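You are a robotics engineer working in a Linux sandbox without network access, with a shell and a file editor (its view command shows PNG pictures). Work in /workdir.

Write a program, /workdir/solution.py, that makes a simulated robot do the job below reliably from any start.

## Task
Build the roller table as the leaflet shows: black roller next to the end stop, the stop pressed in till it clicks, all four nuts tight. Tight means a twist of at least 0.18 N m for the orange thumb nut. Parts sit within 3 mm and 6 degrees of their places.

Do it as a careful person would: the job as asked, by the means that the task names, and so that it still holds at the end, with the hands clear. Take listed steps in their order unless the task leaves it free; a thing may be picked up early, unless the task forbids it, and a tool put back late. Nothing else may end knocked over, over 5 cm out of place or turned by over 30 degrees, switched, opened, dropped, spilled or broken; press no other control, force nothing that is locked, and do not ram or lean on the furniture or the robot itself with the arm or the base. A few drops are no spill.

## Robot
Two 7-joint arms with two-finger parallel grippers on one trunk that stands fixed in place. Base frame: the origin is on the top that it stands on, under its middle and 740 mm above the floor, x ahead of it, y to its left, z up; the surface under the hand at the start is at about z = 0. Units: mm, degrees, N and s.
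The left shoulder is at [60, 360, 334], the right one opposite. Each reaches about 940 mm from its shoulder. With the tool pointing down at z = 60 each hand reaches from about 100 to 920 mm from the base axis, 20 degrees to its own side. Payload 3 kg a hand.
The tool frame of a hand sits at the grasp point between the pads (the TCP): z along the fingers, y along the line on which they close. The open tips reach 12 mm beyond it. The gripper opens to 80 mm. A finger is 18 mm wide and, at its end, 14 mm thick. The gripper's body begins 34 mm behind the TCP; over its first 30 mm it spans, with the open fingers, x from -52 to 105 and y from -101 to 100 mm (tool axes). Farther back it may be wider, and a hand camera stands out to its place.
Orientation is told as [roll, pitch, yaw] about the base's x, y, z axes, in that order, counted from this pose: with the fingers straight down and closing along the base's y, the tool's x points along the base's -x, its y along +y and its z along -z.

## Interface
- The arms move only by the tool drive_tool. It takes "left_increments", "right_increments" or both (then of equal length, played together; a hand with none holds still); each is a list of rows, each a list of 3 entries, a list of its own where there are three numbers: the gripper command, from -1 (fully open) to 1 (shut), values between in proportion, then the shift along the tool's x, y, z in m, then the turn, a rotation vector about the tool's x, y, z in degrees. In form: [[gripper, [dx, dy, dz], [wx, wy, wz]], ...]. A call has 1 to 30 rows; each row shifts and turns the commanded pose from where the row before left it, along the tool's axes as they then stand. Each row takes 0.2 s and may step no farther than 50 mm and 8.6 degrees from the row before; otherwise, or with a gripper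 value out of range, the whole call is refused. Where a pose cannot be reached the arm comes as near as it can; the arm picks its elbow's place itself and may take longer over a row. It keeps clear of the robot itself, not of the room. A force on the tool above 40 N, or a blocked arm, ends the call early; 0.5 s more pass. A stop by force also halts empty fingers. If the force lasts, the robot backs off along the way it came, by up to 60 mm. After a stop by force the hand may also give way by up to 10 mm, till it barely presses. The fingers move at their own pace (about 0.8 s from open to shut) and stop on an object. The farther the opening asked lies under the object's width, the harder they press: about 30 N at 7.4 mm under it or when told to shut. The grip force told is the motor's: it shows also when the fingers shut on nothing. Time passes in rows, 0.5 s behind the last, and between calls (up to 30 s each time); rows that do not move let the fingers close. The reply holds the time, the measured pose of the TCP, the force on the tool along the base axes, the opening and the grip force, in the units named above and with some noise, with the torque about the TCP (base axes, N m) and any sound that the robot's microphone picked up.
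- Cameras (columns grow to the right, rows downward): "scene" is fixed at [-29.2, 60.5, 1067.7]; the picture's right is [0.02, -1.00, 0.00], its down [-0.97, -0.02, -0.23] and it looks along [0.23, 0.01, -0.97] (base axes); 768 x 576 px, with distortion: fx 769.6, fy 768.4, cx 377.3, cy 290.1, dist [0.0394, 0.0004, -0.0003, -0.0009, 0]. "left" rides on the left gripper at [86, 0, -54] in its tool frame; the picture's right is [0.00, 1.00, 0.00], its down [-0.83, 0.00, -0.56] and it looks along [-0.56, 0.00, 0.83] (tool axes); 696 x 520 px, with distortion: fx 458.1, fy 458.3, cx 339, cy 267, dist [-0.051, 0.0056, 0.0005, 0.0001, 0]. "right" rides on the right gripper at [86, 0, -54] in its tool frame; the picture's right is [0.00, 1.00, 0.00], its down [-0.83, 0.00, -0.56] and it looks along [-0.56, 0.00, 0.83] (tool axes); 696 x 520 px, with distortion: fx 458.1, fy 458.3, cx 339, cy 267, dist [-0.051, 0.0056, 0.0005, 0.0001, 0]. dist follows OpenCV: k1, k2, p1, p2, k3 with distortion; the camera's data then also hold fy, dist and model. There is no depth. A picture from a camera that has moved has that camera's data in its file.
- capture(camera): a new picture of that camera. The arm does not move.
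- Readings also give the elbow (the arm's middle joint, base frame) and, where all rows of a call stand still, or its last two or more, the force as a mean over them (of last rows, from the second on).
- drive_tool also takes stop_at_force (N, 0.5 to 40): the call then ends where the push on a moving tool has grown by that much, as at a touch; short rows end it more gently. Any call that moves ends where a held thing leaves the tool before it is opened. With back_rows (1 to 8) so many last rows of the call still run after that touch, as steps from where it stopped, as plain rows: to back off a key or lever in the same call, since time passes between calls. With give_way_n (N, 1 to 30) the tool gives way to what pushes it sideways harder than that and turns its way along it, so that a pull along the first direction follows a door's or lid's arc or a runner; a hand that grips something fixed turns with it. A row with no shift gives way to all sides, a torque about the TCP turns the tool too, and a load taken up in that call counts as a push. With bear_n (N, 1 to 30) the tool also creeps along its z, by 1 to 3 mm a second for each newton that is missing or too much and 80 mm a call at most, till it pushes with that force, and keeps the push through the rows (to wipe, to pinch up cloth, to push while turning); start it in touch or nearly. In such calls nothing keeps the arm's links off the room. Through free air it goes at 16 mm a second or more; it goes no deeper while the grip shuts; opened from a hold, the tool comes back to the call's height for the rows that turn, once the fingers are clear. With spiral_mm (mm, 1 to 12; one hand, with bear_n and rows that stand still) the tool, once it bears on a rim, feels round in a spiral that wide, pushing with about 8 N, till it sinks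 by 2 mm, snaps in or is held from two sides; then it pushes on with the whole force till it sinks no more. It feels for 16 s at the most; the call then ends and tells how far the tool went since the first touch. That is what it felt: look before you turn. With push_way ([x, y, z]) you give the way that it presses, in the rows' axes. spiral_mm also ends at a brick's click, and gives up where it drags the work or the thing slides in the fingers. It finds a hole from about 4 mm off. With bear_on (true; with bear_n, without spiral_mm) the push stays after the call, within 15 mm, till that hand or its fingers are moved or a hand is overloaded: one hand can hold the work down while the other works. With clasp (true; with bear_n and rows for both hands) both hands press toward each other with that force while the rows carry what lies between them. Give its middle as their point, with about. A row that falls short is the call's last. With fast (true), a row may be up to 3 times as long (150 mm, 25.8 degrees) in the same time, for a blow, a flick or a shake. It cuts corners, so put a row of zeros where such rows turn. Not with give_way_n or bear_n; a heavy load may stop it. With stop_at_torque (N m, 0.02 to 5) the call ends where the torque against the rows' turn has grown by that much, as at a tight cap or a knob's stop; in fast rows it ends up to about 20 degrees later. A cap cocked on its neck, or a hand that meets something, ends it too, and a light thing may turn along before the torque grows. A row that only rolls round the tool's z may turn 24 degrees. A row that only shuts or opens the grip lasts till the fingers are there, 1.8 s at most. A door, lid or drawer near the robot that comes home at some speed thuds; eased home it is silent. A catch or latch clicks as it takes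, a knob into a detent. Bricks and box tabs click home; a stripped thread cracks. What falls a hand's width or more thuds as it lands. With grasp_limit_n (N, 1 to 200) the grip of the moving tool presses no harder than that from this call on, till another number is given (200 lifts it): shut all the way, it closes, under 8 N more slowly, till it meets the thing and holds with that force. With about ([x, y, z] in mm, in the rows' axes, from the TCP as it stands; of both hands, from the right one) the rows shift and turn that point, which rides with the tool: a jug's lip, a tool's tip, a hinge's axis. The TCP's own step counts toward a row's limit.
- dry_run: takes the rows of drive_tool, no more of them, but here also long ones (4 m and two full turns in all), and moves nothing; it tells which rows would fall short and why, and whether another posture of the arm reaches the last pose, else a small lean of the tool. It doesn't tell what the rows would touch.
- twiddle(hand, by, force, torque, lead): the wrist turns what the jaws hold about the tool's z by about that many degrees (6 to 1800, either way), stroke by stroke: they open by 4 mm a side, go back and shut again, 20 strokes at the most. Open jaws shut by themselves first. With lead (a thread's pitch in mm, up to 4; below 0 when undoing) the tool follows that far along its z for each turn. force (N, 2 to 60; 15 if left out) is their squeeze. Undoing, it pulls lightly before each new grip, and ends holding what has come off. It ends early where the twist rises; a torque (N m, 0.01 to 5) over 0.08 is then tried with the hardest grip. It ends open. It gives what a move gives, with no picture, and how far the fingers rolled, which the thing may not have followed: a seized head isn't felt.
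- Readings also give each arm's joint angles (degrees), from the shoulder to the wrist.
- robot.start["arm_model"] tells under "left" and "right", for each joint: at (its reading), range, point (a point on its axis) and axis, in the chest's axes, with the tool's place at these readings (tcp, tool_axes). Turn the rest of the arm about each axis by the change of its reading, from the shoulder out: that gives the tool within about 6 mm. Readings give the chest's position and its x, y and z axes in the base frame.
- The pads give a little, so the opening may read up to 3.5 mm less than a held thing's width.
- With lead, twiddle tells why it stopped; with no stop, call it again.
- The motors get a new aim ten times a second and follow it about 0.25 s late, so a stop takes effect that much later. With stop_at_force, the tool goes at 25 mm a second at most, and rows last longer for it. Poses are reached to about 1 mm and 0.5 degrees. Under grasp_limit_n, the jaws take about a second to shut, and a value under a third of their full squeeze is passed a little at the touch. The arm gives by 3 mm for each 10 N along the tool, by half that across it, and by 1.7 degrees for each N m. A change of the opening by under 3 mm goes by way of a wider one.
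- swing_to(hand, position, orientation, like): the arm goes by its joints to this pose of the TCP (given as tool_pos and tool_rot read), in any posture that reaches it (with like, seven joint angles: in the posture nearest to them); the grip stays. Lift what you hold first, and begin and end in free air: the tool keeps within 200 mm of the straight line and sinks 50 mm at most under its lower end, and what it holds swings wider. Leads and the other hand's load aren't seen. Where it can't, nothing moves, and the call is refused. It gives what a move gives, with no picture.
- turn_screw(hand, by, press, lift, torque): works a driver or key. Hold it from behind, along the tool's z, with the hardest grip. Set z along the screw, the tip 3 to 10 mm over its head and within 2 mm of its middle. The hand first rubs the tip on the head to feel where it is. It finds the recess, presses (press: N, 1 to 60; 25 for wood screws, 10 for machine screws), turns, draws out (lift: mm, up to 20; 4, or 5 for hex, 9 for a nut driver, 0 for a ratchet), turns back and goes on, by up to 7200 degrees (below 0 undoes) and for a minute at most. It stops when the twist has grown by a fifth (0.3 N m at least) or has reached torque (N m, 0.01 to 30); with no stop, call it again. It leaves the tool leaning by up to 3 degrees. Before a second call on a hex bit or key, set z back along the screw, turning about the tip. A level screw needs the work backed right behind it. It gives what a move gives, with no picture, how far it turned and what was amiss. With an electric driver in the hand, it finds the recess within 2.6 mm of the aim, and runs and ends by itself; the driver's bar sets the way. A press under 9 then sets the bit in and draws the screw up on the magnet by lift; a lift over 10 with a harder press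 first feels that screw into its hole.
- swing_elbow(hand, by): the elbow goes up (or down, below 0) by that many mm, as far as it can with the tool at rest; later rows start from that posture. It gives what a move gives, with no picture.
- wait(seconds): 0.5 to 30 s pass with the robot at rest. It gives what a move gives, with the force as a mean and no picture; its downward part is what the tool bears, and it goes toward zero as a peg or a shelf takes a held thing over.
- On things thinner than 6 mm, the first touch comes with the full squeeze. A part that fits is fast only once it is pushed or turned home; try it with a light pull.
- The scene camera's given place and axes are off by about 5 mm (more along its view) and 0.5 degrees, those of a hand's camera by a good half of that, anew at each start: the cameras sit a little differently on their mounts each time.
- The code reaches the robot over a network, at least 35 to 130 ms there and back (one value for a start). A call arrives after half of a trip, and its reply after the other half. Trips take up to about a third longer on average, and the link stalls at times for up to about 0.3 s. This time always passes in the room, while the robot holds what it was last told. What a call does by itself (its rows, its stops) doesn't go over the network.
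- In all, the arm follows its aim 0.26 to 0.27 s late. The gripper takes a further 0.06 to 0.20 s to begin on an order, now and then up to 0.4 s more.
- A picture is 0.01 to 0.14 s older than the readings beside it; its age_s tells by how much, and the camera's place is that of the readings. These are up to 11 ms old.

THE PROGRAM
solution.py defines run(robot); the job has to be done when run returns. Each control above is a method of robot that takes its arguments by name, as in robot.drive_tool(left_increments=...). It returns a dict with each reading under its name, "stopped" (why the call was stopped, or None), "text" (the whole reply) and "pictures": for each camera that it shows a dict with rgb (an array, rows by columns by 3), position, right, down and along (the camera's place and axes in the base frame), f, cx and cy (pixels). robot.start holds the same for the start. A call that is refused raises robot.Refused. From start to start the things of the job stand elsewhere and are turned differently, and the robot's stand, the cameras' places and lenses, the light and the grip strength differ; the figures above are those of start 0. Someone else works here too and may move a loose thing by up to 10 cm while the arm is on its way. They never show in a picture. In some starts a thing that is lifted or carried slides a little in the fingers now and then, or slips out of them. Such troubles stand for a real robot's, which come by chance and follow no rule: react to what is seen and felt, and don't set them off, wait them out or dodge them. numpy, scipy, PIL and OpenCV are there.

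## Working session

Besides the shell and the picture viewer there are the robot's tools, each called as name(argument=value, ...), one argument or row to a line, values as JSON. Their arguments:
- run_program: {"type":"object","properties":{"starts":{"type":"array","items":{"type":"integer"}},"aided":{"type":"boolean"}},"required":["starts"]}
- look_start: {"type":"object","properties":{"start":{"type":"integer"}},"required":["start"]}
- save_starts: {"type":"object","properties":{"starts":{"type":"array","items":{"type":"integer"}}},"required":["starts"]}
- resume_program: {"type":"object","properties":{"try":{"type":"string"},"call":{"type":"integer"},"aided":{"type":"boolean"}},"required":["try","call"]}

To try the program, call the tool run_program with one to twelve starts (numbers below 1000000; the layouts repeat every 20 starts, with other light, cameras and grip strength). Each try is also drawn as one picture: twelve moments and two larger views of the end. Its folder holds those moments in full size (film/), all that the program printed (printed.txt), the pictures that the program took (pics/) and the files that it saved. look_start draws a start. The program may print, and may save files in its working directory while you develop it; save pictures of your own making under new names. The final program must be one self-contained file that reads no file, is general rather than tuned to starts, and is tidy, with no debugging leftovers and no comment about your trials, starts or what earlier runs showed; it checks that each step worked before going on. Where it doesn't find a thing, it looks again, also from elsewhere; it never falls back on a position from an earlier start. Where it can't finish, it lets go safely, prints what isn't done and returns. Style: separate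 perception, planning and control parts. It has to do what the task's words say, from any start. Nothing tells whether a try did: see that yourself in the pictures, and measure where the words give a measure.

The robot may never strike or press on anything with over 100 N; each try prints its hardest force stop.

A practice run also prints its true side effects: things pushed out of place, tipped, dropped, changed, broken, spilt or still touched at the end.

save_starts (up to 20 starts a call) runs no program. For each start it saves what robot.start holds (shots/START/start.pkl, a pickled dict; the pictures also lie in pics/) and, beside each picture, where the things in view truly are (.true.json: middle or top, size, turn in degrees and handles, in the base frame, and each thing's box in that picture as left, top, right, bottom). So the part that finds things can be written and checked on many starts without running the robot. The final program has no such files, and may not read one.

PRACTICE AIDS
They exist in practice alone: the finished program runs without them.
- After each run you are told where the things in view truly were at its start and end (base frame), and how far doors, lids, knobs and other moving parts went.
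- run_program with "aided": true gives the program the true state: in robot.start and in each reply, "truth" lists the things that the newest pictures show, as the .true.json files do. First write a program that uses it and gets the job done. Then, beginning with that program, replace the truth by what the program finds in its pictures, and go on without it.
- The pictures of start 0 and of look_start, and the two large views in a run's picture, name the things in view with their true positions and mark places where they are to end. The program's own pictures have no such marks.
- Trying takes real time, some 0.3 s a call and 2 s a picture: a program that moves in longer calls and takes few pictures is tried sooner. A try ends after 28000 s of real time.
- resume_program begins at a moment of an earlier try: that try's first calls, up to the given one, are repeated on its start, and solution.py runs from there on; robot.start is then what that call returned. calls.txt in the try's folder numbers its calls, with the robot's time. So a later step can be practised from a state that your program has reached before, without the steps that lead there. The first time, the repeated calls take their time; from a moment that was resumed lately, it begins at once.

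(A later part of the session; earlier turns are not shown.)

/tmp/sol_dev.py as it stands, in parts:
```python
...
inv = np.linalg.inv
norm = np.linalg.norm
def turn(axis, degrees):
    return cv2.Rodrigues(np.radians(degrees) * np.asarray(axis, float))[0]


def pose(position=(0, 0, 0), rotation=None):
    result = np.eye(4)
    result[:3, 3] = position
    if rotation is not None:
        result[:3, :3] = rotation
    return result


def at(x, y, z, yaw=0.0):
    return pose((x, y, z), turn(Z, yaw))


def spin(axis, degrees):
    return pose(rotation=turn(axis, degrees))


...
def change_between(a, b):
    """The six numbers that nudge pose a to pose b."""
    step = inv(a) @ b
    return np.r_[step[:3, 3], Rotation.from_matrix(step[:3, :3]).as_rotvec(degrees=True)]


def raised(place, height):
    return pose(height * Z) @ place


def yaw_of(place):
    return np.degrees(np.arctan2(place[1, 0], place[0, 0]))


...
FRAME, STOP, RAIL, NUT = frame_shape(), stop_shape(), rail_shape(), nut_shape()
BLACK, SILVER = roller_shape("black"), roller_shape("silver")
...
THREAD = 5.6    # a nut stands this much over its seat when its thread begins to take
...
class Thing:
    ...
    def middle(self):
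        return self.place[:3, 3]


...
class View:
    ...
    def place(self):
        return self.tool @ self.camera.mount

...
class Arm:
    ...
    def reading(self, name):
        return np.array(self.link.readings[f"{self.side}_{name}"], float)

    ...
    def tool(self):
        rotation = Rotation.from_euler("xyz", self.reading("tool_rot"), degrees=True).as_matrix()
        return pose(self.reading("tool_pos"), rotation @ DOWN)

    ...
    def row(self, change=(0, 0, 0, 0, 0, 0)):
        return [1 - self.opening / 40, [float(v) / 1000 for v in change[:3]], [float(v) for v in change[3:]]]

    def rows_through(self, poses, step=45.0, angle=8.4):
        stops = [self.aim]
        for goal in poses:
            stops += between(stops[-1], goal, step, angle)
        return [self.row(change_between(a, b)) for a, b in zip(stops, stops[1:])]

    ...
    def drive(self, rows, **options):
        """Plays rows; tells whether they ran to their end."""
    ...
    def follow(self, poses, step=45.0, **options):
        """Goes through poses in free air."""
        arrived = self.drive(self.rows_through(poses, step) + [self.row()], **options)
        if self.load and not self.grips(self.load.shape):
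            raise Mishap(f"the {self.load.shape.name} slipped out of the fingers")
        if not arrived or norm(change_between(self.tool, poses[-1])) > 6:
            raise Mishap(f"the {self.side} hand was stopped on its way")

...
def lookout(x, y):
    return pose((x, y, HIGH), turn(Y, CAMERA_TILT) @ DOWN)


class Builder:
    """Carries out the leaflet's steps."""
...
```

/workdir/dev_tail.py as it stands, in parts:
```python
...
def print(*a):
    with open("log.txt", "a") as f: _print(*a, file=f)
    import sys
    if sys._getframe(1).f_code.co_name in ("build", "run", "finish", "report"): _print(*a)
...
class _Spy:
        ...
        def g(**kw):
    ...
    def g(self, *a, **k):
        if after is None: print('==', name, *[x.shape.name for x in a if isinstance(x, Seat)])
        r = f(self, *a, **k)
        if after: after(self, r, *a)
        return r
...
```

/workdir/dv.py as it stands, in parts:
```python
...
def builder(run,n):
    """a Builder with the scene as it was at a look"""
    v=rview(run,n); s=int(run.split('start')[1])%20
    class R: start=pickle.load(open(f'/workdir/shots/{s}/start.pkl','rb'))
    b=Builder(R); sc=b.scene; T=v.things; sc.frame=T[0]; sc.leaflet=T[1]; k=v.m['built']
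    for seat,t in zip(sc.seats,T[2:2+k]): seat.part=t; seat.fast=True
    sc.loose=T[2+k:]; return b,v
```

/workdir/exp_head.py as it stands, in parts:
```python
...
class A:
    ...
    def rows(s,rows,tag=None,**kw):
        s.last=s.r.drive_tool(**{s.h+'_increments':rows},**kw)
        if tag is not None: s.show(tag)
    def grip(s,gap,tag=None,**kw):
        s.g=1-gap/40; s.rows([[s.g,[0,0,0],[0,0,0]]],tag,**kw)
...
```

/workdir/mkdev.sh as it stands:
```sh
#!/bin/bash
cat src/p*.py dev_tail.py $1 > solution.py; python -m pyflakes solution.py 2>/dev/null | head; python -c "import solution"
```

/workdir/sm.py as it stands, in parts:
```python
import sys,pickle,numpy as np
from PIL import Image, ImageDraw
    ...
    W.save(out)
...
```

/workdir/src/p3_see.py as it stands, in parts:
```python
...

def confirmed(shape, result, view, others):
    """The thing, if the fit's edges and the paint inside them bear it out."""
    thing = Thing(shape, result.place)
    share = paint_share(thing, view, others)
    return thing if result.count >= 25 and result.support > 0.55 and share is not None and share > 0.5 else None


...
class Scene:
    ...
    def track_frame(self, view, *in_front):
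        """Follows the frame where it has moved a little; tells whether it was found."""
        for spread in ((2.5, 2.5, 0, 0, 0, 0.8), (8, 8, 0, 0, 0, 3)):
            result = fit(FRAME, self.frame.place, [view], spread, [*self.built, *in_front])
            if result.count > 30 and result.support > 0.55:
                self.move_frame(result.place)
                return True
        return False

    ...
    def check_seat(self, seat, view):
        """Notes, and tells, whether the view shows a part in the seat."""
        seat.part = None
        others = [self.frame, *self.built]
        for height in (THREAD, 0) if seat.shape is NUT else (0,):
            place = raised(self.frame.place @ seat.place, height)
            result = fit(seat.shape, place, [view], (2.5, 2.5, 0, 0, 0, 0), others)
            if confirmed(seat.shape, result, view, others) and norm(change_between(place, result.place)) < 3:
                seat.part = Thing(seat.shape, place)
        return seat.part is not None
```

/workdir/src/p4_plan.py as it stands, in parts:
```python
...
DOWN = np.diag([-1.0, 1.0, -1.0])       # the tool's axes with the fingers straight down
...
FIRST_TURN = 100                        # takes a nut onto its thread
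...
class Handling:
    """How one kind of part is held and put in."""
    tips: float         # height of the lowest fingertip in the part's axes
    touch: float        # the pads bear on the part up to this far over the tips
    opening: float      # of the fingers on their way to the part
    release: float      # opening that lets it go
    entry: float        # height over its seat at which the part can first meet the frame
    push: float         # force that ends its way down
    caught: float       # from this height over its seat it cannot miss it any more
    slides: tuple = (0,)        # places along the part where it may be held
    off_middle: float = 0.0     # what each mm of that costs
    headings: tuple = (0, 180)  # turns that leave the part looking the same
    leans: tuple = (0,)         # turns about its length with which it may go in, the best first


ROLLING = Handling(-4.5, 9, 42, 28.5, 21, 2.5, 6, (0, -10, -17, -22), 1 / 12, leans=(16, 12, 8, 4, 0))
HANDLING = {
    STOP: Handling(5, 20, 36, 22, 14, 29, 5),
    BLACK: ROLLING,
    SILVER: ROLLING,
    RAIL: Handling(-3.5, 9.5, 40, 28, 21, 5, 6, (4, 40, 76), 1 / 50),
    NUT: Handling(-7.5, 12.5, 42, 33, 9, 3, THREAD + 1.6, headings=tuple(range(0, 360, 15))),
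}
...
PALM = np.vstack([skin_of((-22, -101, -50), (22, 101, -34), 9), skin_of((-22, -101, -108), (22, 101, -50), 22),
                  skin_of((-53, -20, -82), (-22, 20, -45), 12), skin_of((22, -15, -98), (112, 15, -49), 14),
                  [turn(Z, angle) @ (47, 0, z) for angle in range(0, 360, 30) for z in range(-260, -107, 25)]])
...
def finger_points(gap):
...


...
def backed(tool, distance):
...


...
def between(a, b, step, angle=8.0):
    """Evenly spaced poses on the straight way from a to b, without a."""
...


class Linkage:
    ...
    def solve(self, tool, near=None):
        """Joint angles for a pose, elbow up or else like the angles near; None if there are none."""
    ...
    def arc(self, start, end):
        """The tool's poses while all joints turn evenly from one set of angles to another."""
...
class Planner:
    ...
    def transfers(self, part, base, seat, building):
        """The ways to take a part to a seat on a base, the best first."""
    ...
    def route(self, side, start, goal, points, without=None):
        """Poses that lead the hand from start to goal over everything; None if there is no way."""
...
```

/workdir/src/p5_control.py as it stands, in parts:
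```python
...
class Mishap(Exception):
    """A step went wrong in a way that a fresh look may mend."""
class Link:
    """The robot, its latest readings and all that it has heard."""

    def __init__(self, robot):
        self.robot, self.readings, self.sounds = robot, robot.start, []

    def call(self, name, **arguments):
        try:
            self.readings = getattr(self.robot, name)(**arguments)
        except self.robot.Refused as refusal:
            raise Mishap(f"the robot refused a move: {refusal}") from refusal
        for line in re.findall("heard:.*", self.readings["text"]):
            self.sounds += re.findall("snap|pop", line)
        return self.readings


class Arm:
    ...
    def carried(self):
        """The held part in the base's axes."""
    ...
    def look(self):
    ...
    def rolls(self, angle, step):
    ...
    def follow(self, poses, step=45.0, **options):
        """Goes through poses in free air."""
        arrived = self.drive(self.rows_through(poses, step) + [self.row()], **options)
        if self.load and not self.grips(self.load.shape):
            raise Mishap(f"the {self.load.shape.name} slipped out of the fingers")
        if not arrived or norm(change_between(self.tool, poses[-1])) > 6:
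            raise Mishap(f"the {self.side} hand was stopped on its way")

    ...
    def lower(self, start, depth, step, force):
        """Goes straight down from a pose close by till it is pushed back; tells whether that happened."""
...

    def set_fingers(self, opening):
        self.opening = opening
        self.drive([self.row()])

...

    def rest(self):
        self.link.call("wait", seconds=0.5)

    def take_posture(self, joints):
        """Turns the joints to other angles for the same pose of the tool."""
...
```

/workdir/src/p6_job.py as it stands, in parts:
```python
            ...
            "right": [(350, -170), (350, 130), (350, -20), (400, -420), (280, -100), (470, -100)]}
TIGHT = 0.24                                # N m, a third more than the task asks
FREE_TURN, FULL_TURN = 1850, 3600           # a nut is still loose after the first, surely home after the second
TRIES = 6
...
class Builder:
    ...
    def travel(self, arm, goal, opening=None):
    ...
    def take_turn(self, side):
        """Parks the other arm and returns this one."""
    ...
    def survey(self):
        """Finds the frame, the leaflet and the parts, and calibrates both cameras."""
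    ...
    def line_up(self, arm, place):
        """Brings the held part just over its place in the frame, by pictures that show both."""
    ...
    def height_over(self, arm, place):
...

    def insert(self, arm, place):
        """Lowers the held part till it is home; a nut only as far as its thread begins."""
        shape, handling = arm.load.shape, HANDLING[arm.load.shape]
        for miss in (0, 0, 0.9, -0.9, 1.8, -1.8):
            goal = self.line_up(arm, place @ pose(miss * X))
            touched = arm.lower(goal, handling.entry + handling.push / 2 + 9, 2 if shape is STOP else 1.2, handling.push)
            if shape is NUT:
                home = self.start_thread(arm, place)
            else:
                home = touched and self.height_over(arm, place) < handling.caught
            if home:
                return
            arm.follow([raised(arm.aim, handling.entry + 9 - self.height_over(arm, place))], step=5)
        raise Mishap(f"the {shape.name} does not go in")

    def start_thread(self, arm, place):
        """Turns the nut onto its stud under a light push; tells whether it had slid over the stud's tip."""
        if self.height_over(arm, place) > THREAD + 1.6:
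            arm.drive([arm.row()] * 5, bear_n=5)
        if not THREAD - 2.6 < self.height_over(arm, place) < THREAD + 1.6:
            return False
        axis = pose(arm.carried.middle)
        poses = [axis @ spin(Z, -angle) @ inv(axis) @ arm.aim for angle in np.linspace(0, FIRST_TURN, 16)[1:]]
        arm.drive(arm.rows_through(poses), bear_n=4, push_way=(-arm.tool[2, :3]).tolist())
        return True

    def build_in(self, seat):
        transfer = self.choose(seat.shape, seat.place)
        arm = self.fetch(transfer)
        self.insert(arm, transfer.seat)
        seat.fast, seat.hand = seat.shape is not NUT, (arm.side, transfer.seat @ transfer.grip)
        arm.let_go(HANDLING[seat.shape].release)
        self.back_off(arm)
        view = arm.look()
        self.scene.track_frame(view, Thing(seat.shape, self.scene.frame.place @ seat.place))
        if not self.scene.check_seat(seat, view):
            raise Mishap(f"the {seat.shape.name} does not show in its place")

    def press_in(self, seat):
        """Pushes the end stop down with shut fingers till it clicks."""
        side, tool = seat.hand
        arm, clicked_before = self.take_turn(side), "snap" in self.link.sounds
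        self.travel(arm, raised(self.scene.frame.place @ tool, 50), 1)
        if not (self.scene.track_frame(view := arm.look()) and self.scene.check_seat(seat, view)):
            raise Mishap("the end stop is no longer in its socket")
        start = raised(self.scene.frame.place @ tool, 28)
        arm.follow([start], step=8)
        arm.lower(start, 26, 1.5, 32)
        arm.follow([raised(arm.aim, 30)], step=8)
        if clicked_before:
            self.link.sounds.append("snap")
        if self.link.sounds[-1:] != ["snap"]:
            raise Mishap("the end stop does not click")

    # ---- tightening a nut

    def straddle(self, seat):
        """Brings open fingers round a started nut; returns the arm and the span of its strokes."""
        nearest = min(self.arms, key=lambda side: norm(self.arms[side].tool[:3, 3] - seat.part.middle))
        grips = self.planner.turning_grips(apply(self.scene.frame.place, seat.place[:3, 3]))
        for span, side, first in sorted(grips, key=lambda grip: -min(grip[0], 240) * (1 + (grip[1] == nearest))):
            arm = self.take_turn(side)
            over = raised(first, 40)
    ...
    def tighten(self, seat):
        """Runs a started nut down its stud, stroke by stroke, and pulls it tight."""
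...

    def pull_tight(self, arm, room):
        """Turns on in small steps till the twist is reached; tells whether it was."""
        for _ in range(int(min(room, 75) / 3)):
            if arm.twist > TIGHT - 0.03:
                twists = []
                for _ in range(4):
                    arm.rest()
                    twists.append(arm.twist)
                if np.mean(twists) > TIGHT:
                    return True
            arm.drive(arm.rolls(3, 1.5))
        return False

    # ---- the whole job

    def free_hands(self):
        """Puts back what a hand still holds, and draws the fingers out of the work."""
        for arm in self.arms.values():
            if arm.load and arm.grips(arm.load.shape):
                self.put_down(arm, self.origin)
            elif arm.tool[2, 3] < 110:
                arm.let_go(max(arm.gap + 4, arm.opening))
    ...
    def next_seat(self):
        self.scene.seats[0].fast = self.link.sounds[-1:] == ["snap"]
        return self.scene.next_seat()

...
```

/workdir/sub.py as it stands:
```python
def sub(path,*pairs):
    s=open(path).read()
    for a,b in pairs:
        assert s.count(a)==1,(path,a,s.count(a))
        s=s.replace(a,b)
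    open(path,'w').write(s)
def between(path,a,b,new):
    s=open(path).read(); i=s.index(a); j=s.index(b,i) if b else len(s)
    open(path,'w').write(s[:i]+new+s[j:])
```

```bash
cd /workdir && tail -3 runs/017_start5/calls.txt | cut -c1-600; python - <<'E'
from dv import *
b,v=builder('017_start5',28)
pl=b.planner; L=b.arms['left'].linkage
part=[p for p in b.scene.loose if p.shape is SILVER]
for p in part: print(p.middle,yaw_of(p.place))
part=sorted(part,key=lambda p:abs(p.middle[1]-330))[0]
trs=sorted(pl.transfers(part,b.scene.frame.place,b.scene.seats[3].place,True),key=lambda t: t.cost + abs(abs(t.grip[0, 3]) - 2) / 3)
t=trs[0]; g=part.place@spin(Z,t.heading)@t.grip; print(g[:3,3],backed(g,50)[:3,3],L.solve(backed(g,50)))
r=pl.route('left',lookout(380,540),backed(g,50),np.vstack([PALM,finger_points(80)]))
for p in r: print(p[:3,3],L.solve(p))
E
```

```text
29 69.7 s drive_tool
30 69.9 s dry_run
31 73.1 s drive_toolTraceback (most recent call last):
  File "<stdin>", line 6, in <module>
IndexError: list index out of range
```

```bash
cd /workdir && grep scene runs/017_start5/log.txt | cut -c200-; python - <<'E'
from dv import *
b,v=builder('017_start5',28)
pl=b.planner; L=b.arms['left'].linkage
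part=Thing(SILVER,at(280,346,21.3,-3)); b.scene.loose=[part]
trs=sorted(pl.transfers(part,b.scene.frame.place,b.scene.seats[3].place,True),key=lambda t: t.cost + abs(abs(t.grip[0, 3]) - 2) / 3)
t=trs[0]; g=part.place@spin(Z,t.heading)@t.grip; print(t.grip[:3,3],g[:3,3],backed(g,50)[:3,3],L.solve(backed(g,50)))
r=pl.route('left',lookout(380,540),backed(g,50),np.vstack([PALM,finger_points(80)]))
for p in r: print(p[:3,3],L.solve(p))
E
```

```text
8,14/87 sil:286,474,21/-3 sil:283,410,21/-3 sil:289,537,21/177 sil:280,346,21/-3 [[0.27, -0.49, -2.06, -0.21, 0.17, -0.05], [0.21, -1.01, 1.39, -0.02, 0.11, 0.11]]
[11.6   0.    9.85] [291.58 345.39  31.15] [308.66 344.5   78.14] [  3.52  -3.6    0.   169.35   0.31  34.25   0.23]
[380. 540. 340.] [-22.22 -11.48   0.   128.7  -12.31  94.85 -19.73]
[388.78 519.15 306.13] [-19.65 -10.7    0.   132.77 -11.05  88.79 -17.73]
[393.81 497.09 273.47] [-17.08  -9.91   0.   136.83  -9.79  82.73 -15.73]
[394.99 474.39 242.23] [-14.5   -9.12   0.   140.89  -8.53  76.67 -13.74]
[392.36 451.67 212.61] [-11.93  -8.33   0.   144.96  -7.26  70.61 -11.74]
[386.04 429.51 184.8 ] [ -9.35  -7.54   0.   149.02  -6.    64.55  -9.75]
[376.26 408.46 158.96] [ -6.78  -6.75   0.   153.09  -4.74  58.49  -7.75]
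[363.27 389.02 135.23] [ -4.2   -5.97   0.   157.15  -3.48  52.43  -5.75]
[347.4  371.64 113.74] [ -1.63  -5.18   0.   161.22  -2.21  46.37  -3.76]
[329.02 356.7   94.62] [  0.95  -4.39   0.   165.28  -0.95  40.31  -1.76]
[308.66 344.5   78.14] [  3.52  -3.6    0.   169.35   0.31  34.25   0.23]
[308.66 344.5   78.14] [  3.52  -3.6    0.   169.35   0.31  34.25   0.23]
```

```bash
cd /workdir && cat > x3.py <<'E'

def run(robot):
    b = Builder(robot)
    arm = b.arms['left']; L = arm.linkage
    goal = pose((308.66, 344.5, 78.14), turn(Z, -3) @ turn(Y, 20) @ DOWN)
    arm.follow([lookout(380, 540)])
    route = L.arc(L.solve(arm.tool), L.solve(goal))[:-1] + [goal]
    arm.opening = 42
    arm.drive(arm.rows_through(route) + [arm.row()]); _print(b.link.readings['text'])
    arm.drive(arm.rows_through([goal]) + [arm.row()]); _print(b.link.readings['text'][:300])
    for x in (300, 290, 280, 270):
        goal[0, 3] = x
        arm.drive(arm.rows_through([goal]) + [arm.row()]); _print(x, arm.tool[:3, 3], arm.reading('joint angles'), L.solve(goal), [l for l in b.link.readings['text'].split('\n') if not l.startswith(('left_', 'right_', 'chest'))])
E
./mkdev.sh x3.py
```

```text
(no output)
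```

resume_program(
  try="017_start5",
  call=29,
)

```text
start 5: the program ran to its end; ended at 81 s after 7 calls; force stops 0; side effects: none; picture: runs/018_start5/film.png
truly, at the start (base frame, mm): roller table frame middle [265.0, 136.0, 36.0], turned -86.0 degrees; silver roller middle [282.0, 410.0, 21.0], turned -93.0 degrees; silver roller middle [279.0, 346.0, 21.0], turned -93.0 degrees; silver roller middle [238.0, -76.0, 21.0], turned -88.0 degrees; black brake roller middle [240.0, -136.0, 21.0], turned -88.0 degrees; purple guide rail middle [350.0, 439.0, 14.0], turned -93.0 degrees; purple guide rail middle [341.0, -172.0, 14.0], turned -88.0 degrees; orange thumb nut middle [219.0, -232.0, 16.0], turned -88.0 degrees; orange thumb nut middle [222.0, -287.0, 16.0], turned -88.0 degrees; orange thumb nut middle [275.0, -229.0, 16.0], turned -88.0 degrees; orange thumb nut middle [277.0, -284.0, 16.0], turned -88.0 degrees; pink end stop middle [245.0, -182.0, 33.0], turned -88.0 degrees; leaflet middle [522.0, 118.0, 133.0], turned -94.0 degrees; right parts board of the roller table middle [275.0, -174.0, 8.0], turned -88.0 degrees
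truly, at the end (base frame, mm): roller table frame middle [265.0, 136.0, 36.0], turned -86.0 degrees; silver roller middle [289.0, 538.0, 21.0], turned -93.0 degrees; silver roller middle [285.0, 474.0, 21.0], turned -93.0 degrees; silver roller middle [282.0, 410.0, 21.0], turned -93.0 degrees; silver roller middle [279.0, 346.0, 21.0], turned -93.0 degrees; silver roller middle [238.0, -76.0, 21.0], turned -88.0 degrees; black brake roller middle [240.0, -136.0, 21.0], turned -88.0 degrees; purple guide rail middle [350.0, 439.0, 14.0], turned -93.0 degrees; purple guide rail middle [341.0, -172.0, 14.0], turned -88.0 degrees; orange thumb nut middle [219.0, -232.0, 16.0], turned -88.0 degrees; orange thumb nut middle [222.0, -287.0, 16.0], turned -88.0 degrees; orange thumb nut middle [275.0, -229.0, 16.0], turned -88.0 degrees; orange thumb nut middle [277.0, -284.0, 16.0], turned -88.0 degrees; pink end stop middle [245.0, -182.0, 33.0], turned -88.0 degrees; left parts board of the roller table middle [284.0, 442.0, 8.0], turned -93.0 degrees; leaflet middle [522.0, 118.0, 133.0], turned -94.0 degrees
clock: 73.2
left_tool_pos: [310.7, 344.3, 74.2]
left_tool_rot: [0.1, 20.2, -3.1]
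left_ft_force: [0.4, 0.2, 0.9]
left_ft_torque: [-0.03, -0.01, 0.0]
left_finger_gap: 42.1
left_grip_force: 0.1
left_joint angles: [0.7, -2.2, 3.0, 168.7, 0.4, 33.7, 0.2]
left_elbow: [129.2, 356.0, 654.5]
right_tool_pos: [377.7, -540.3, 341.0]
right_tool_rot: [0.1, 34.0, 0.0]
right_ft_force: [0.3, 0.1, -0.2]
right_ft_torque: [-0.03, -0.01, -0.03]
right_finger_gap: 80.3
right_grip_force: 0.0
right_joint angles: [-9.4, -12.2, -12.3, 128.9, -13.9, 95.4, -17.9]
right_elbow: [73.7, -377.5, 664.1]
left joints allow a turn about the tool's z of: [210.0, -120.0]
chest position: [0.2, -0.0, 333.9]
chest axes: [[1.0, 0.0, 0.0], [0.0, 1.0, 0.0], [0.0, 0.0, 1.0]]
clock: 74.2
left_tool_pos: [309.0, 345.0, 78.4]
left_tool_rot: [0.1, 20.2, -3.1]
left_ft_force: [0.2, -0.2, -0.2]
left_ft_torque: [-0.04, -0.01, -0.01]
left_finger_gap: 42.1
left_grip_force: 0.1
left_joint angles: [0.6, -3.5, 2.9, 169.1, 0.4, 34.6, 0.0]
left_elbow: [123.0, 356.8, 654.6]
right_tool_p
300 [299.9 344.9  78.3] [  0.8  -4.9   3.  171.    1.   33.6  -0.4] [  3.63  -4.72   0.   170.86   0.38  33.85   0.28] ['clock: 75.2', "left joints allow a turn about the tool's z of: [210.0, -120.0]"]
290 [289.6 345.8  78.4] [  0.8  -6.2   2.9 172.8   1.1  33.2  -0.6] [  3.77  -6.09   0.   172.58   0.48  33.51   0.34] ['clock: 76.1', "left joints allow a turn about the tool's z of: [210.0, -120.0]"]
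280 [279.3 346.3  78. ] [-66.  -47.9  93.1 168.8  64.6  61.7 -42.8] [  3.93  -7.46   0.   174.31   0.58  33.15   0.4 ] ['clock: 79.7', "left joints allow a turn about the tool's z of: [190.0, -90.0]"]
270 [271.6 345.3  78.1] [-63.8 -47.7  92.4 170.1  65.   61.6 -42.4] [  4.1   -8.88   0.   176.04   0.69  32.84   0.46] ['clock: 80.6', "left joints allow a turn about the tool's z of: [180.0, -80.0]"]
```

```bash
cd /workdir && python - <<'E'
from sub import *
sub('src/p4_plan.py',
("""    caught: float       # from this height over its seat it cannot miss it any more
""","""    caught: tuple       # between these heights over its seat it has found its way in
"""),
("28.5, 21, 2.5, 6, (0,","28.5, 21, 3, (-4, 6), (0,"),
("Handling(5, 20, 36, 22, 14, 29, 5)","Handling(5, 20, 36, 22, 14, 5, (-4, 5))"),
("28, 21, 5, 6, (4,","28, 21, 5, (-4, 6), (4,"),
("33, 9, 3, THREAD + 1.6, headings","33, 9, 3, (THREAD - 2.6, THREAD + 1.6), headings"))
sub('src/p5_control.py',
("""    \"\"\"The robot, its latest readings and all that it has heard.\"\"\"
""","""    \"\"\"The robot, its latest readings and what it has heard.\"\"\"
"""),
("robot, robot.start, []","robot, robot.start, set()"),
("""            self.sounds += re.findall("snap|pop", line)
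        return self.readings
""","""            self.sounds.update(re.findall(r"\\w+", line))
        return self.readings

    def heard(self, sound):
        \"\"\"Tells whether a sound has come since it was last asked for.\"\"\"
        came = sound in self.sounds
        self.sounds.discard(sound)
        return came
"""),
("""        arrived = self.drive(self.rows_through(poses, step) + [self.row()], **options)
""","""        arrived = self.drive(self.rows_through(poses, step) + [self.row()], **options)
        if arrived and norm(change_between(self.tool, poses[-1])) > 2.5:
            arrived = self.drive(self.rows_through(poses[-1:], step) + [self.row()], **options)
"""),
("""    def set_fingers(self, opening):
""","""    def bear(self, force, rows=None, **options):
        \"\"\"Pushes straight down with a force, standing still or through some rows.\"\"\"
        self.drive(rows or [self.row()] * 5, bear_n=force, push_way=(-self.tool[2, :3]).tolist(), **options)

    def set_fingers(self, opening):
"""),
("""    def rest(self):
        self.link.call("wait", seconds=0.5)

""",""))
between('src/p6_job.py','    def insert(self','    def build_in(self','''    def insert(self, arm, place):
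        """Lowers the held part into its place, feeling for the way where it lands on a rim."""
        shape, handling = arm.load.shape, HANDLING[arm.load.shape]
        lowest, highest = handling.caught
        for _ in range(3):
            arm.lower(self.line_up(arm, place), handling.entry + 12, 1.2, handling.push)
            height, before = self.height_over(arm, place), np.inf
            while highest <= height < before - 1.5:
                arm.bear(4, spiral_mm=3.5)
                height, before = self.height_over(arm, place), height
            if lowest < height < highest:
                return
            arm.follow([raised(arm.aim, handling.entry + 9 - height)], step=5)
        raise Mishap(f"the {shape.name} does not go in")

    def push_till_click(self, arm):
        """Bears down harder and harder on the end stop; tells whether it clicked."""
        for force in (6, 10, 15, 22, 30):
            arm.bear(force)
            if self.link.heard("snap"):
                return True
        return False

    def start_thread(self, arm):
        """Turns the nut onto its stud under a light push."""
        axis = pose(arm.carried.middle)
        poses = [axis @ spin(Z, -angle) @ inv(axis) @ arm.aim for angle in np.linspace(0, FIRST_TURN, 16)[1:]]
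        arm.bear(4, arm.rows_through(poses))

''')
sub('src/p6_job.py',
("""        seat.fast, seat.hand = seat.shape is not NUT, (arm.side, transfer.seat @ transfer.grip)
""","""        if seat.shape is NUT:
            self.start_thread(arm)
        seat.fast = self.push_till_click(arm) if seat.shape is STOP else seat.shape is not NUT
        seat.hand = arm.side, transfer.seat @ transfer.grip
"""),
("""        self.scene.seats[0].fast = self.link.sounds[-1:] == ["snap"]
""","""        if self.link.heard("pop"):
            self.scene.seats[0].fast = False
"""),
("""TIGHT = 0.24                                # N m, a third more than the task asks
""","""TIGHT, AMPLE = 0.23, 0.3                    # N m: safely more than the task asks, and where to stop
"""))
between('src/p6_job.py','    def press_in(self','    # ---- tightening','''    def press_in(self, seat):
        """Pushes the end stop down with shut fingers till it clicks."""
        side, tool = seat.hand
        arm = self.take_turn(side)
        self.travel(arm, raised(self.scene.frame.place @ tool, 40), HANDLING[STOP].opening)
        view = arm.look()
        if not (self.scene.track_frame(view) and self.scene.check_seat(seat, view)):
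            raise Mishap("the end stop is no longer in its socket")
        arm.set_fingers(1)
        start = raised(self.scene.frame.place @ tool, 28)
        arm.follow([start], step=8)
        seat.fast = arm.lower(start, 20, 1.2, 5) and self.push_till_click(arm)
        arm.follow([raised(arm.aim, 30)], step=8)
        if not seat.fast:
            raise Mishap("the end stop does not click")

''')
between('src/p6_job.py','    def pull_tight(self','    # ---- the whole job','''    def pull_tight(self, arm, room):
        """Turns on in small steps while the twist grows; tells whether the nut is tight."""
        twists, best = [0, 0], 0
        while best < AMPLE and 3 * (len(twists) - 1) <= min(room, 60):
            arm.drive(arm.rolls(3, 1.5))
            twists.append(arm.twist)
            best = max(best, np.mean(twists[-3:]))
        return best > TIGHT

''')
sub('src/p3_see.py',
("""        for spread in ((2.5, 2.5, 0, 0, 0, 0.8), (8, 8, 0, 0, 0, 3)):
""","""        for spread, least in (((2.5, 2.5, 0, 0, 0, 0.8), 10), ((8, 8, 0, 0, 0, 3), 30)):
"""),
("if result.count > 30 and result.support > 0.55:","if result.count >= least and result.support > 0.55:"),
("def confirmed(shape, result, view, others):","def confirmed(shape, result, view, others, support=0.55):"),
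("result.count >= 25 and result.support > 0.55 and","result.count >= 25 and result.support > support and"),
("""[view], (2.5, 2.5, 0, 0, 0, 0), others)
            if confirmed(seat.shape, result, view, others) and""","""[view], (2.5, 2.5, 0, 0, 0, 0.6 * (seat.shape is RAIL)), others)
            if confirmed(seat.shape, result, view, others, 0.4) and"""))
E
cat > x4.py <<'E'

def run(robot):
    b = Builder(robot); b.survey(); S = b.scene.seats
    report = lambda *a: _print(*a)
    def nut(arm):
        t = robot.capture(camera=arm.side)['truth']; t = t['things'] if isinstance(t, dict) else t
        t = min((x for x in t if 'nut' in x['name']), key=lambda x: norm(np.array(x['centre']) - arm.tool[:3, 3]))
        return t['yaw']
    def pull(self, arm, room):
        out = [f'{yaw_of(arm.tool):.0f}:{nut(arm)}']
        twists, best = [0, 0], 0
        while best < AMPLE and 3 * (len(twists) - 1) <= min(room, 60):
            arm.drive(arm.rolls(3, 1.5)); twists.append(arm.twist); best = max(best, np.mean(twists[-3:]))
            out.append(f'{arm.twist * 100:.0f}/{nut(arm):.0f}')
        report('fwd', round(room), *out, round(best, 2))
        if best > TIGHT:
            out = []
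            arm.set_fingers(33); out.append(nut(arm)); arm.set_fingers(0)
            for _ in range(12):
                arm.drive(arm.rolls(-3, 1.5)); out.append(f'{arm.twist * 100:.0f}/{nut(arm):.0f}')
            report('back', *out); out = []
            for _ in range(min(30, int(room / 3))):
                arm.drive(arm.rolls(3, 1.5)); out.append(f'{arm.twist * 100:.0f}/{nut(arm):.0f}')
            report('again', *out)
        return best > TIGHT
    Builder.pull_tight = pull
    for k in (7, 8, 11, 12):
        b.build_in(S[k])
        if k > 8: b.tighten(S[k])
E
./mkdev.sh x4.py
```

```text
(no output)
```

run_program(
  starts=[4],
  aided=true,
)

```text
start 4: the program ran to its end; ended at 571 s after 424 calls; force stops 0; side effects: none; picture: runs/019_start4/film.png
truly, at the start (base frame, mm): roller table frame middle [265.0, 123.0, 36.0], turned -93.0 degrees; silver roller middle [288.0, 544.0, 21.0], turned -100.0 degrees; silver roller middle [278.0, 481.0, 21.0], turned -100.0 degrees; silver roller middle [267.0, 418.0, 21.0], turned -100.0 degrees; silver roller middle [256.0, 355.0, 21.0], turned -100.0 degrees; silver roller middle [246.0, -76.0, 21.0], turned -92.0 degrees; black brake roller middle [244.0, -136.0, 21.0], turned -92.0 degrees; purple guide rail middle [337.0, 438.0, 14.0], turned -100.0 degrees; purple guide rail middle [341.0, -180.0, 14.0], turned -92.0 degrees; orange thumb nut middle [216.0, -230.0, 16.0], turned -92.0 degrees; orange thumb nut middle [214.0, -285.0, 16.0], turned -92.0 degrees; orange thumb nut middle [272.0, -232.0, 16.0], turned -92.0 degrees; orange thumb nut middle [270.0, -287.0, 16.0], turned -92.0 degrees; pink end stop middle [245.0, -182.0, 33.0], turned -92.0 degrees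; leaflet middle [505.0, 78.0, 133.0], turned -92.0 degrees; left parts board of the roller table middle [272.0, 450.0, 8.0], turned -100.0 degrees
truly, at the end (base frame, mm): roller table frame middle [261.0, 117.0, 36.0], turned -90.0 degrees; silver roller middle [288.0, 544.0, 21.0], turned -100.0 degrees; silver roller middle [278.0, 481.0, 21.0], turned -100.0 degrees; silver roller middle [267.0, 418.0, 21.0], turned -100.0 degrees; silver roller middle [256.0, 355.0, 21.0], turned -100.0 degrees; silver roller middle [246.0, -76.0, 21.0], turned -92.0 degrees; black brake roller middle [244.0, -136.0, 21.0], turned -92.0 degrees; purple guide rail middle [304.0, 132.0, 56.0], turned -90.0 degrees; purple guide rail middle [216.0, 132.0, 56.0], turned -90.0 degrees; orange thumb nut middle [217.0, 211.0, 69.0], turned -141.0 degrees; left parts board of the roller table middle [272.0, 450.0, 8.0], turned -100.0 degrees; leaflet middle [508.0, 80.0, 133.0], turned -91.0 degrees; right parts board of the roller table middle [276.0, -178.0, 8.0], turned -92.0 degrees
fwd 211 -5:-100.0 15/-102 14/-105 13/-108 14/-111 21/-114 22/-116 25/-119 23/-122 32/-122 30/-123 23/-123 16/-123 8/-123 10/-123 8/-123 0/-123 32/-123 37/-126 44/-128 0.38
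back -128.0 -27/-127 -31/-124 -26/-121 -15/-118 -10/-115 -17/-112 -17/-109 -3/-106 -5/-103 -2/-100 -3/-97 -5/-94
again 8/-97 9/-100 13/-103 9/-106 16/-108 23/-111 23/-114 20/-117 35/-120 37/-123 40/-125 29/-128 39/-131 37/-133 54/-136 46/-138 48/-139 40/-139 38/-139 39/-140 24/-140 27/-140 33/-141 21/-141 23/-141 14/-141 10/-141 -7/-141 3/-141 0/-141
fwd 217 7:-104.0 7/-107 9/-110 19/-113 20/-116 11/-118 31/-122 38/-124 38/-127 0.36
back -127.0 -29/-127 -21/-124 -22/-121 -12/-118 -14/-115 -15/-112 -12/-109 -11/-106 -5/-103 -10/-100 -0/-97 -1/-94
again 4/-96 7/-100 13/-103 11/-105 15/-108 19/-111 21/-114 22/-117 26/-120 33/-123 40/-125 33/-128 48/-131 39/-133 36/-136 50/-138 52/-139 35/-139 50/-140 32/-140 37/-140 18/-141 27/-141 21/-141 10/-141 20/-141 -7/-141 3/-141 5/-141 -7/-141
```

```bash
cd /workdir && ./mkdev.sh
```

```text
(no output)
```

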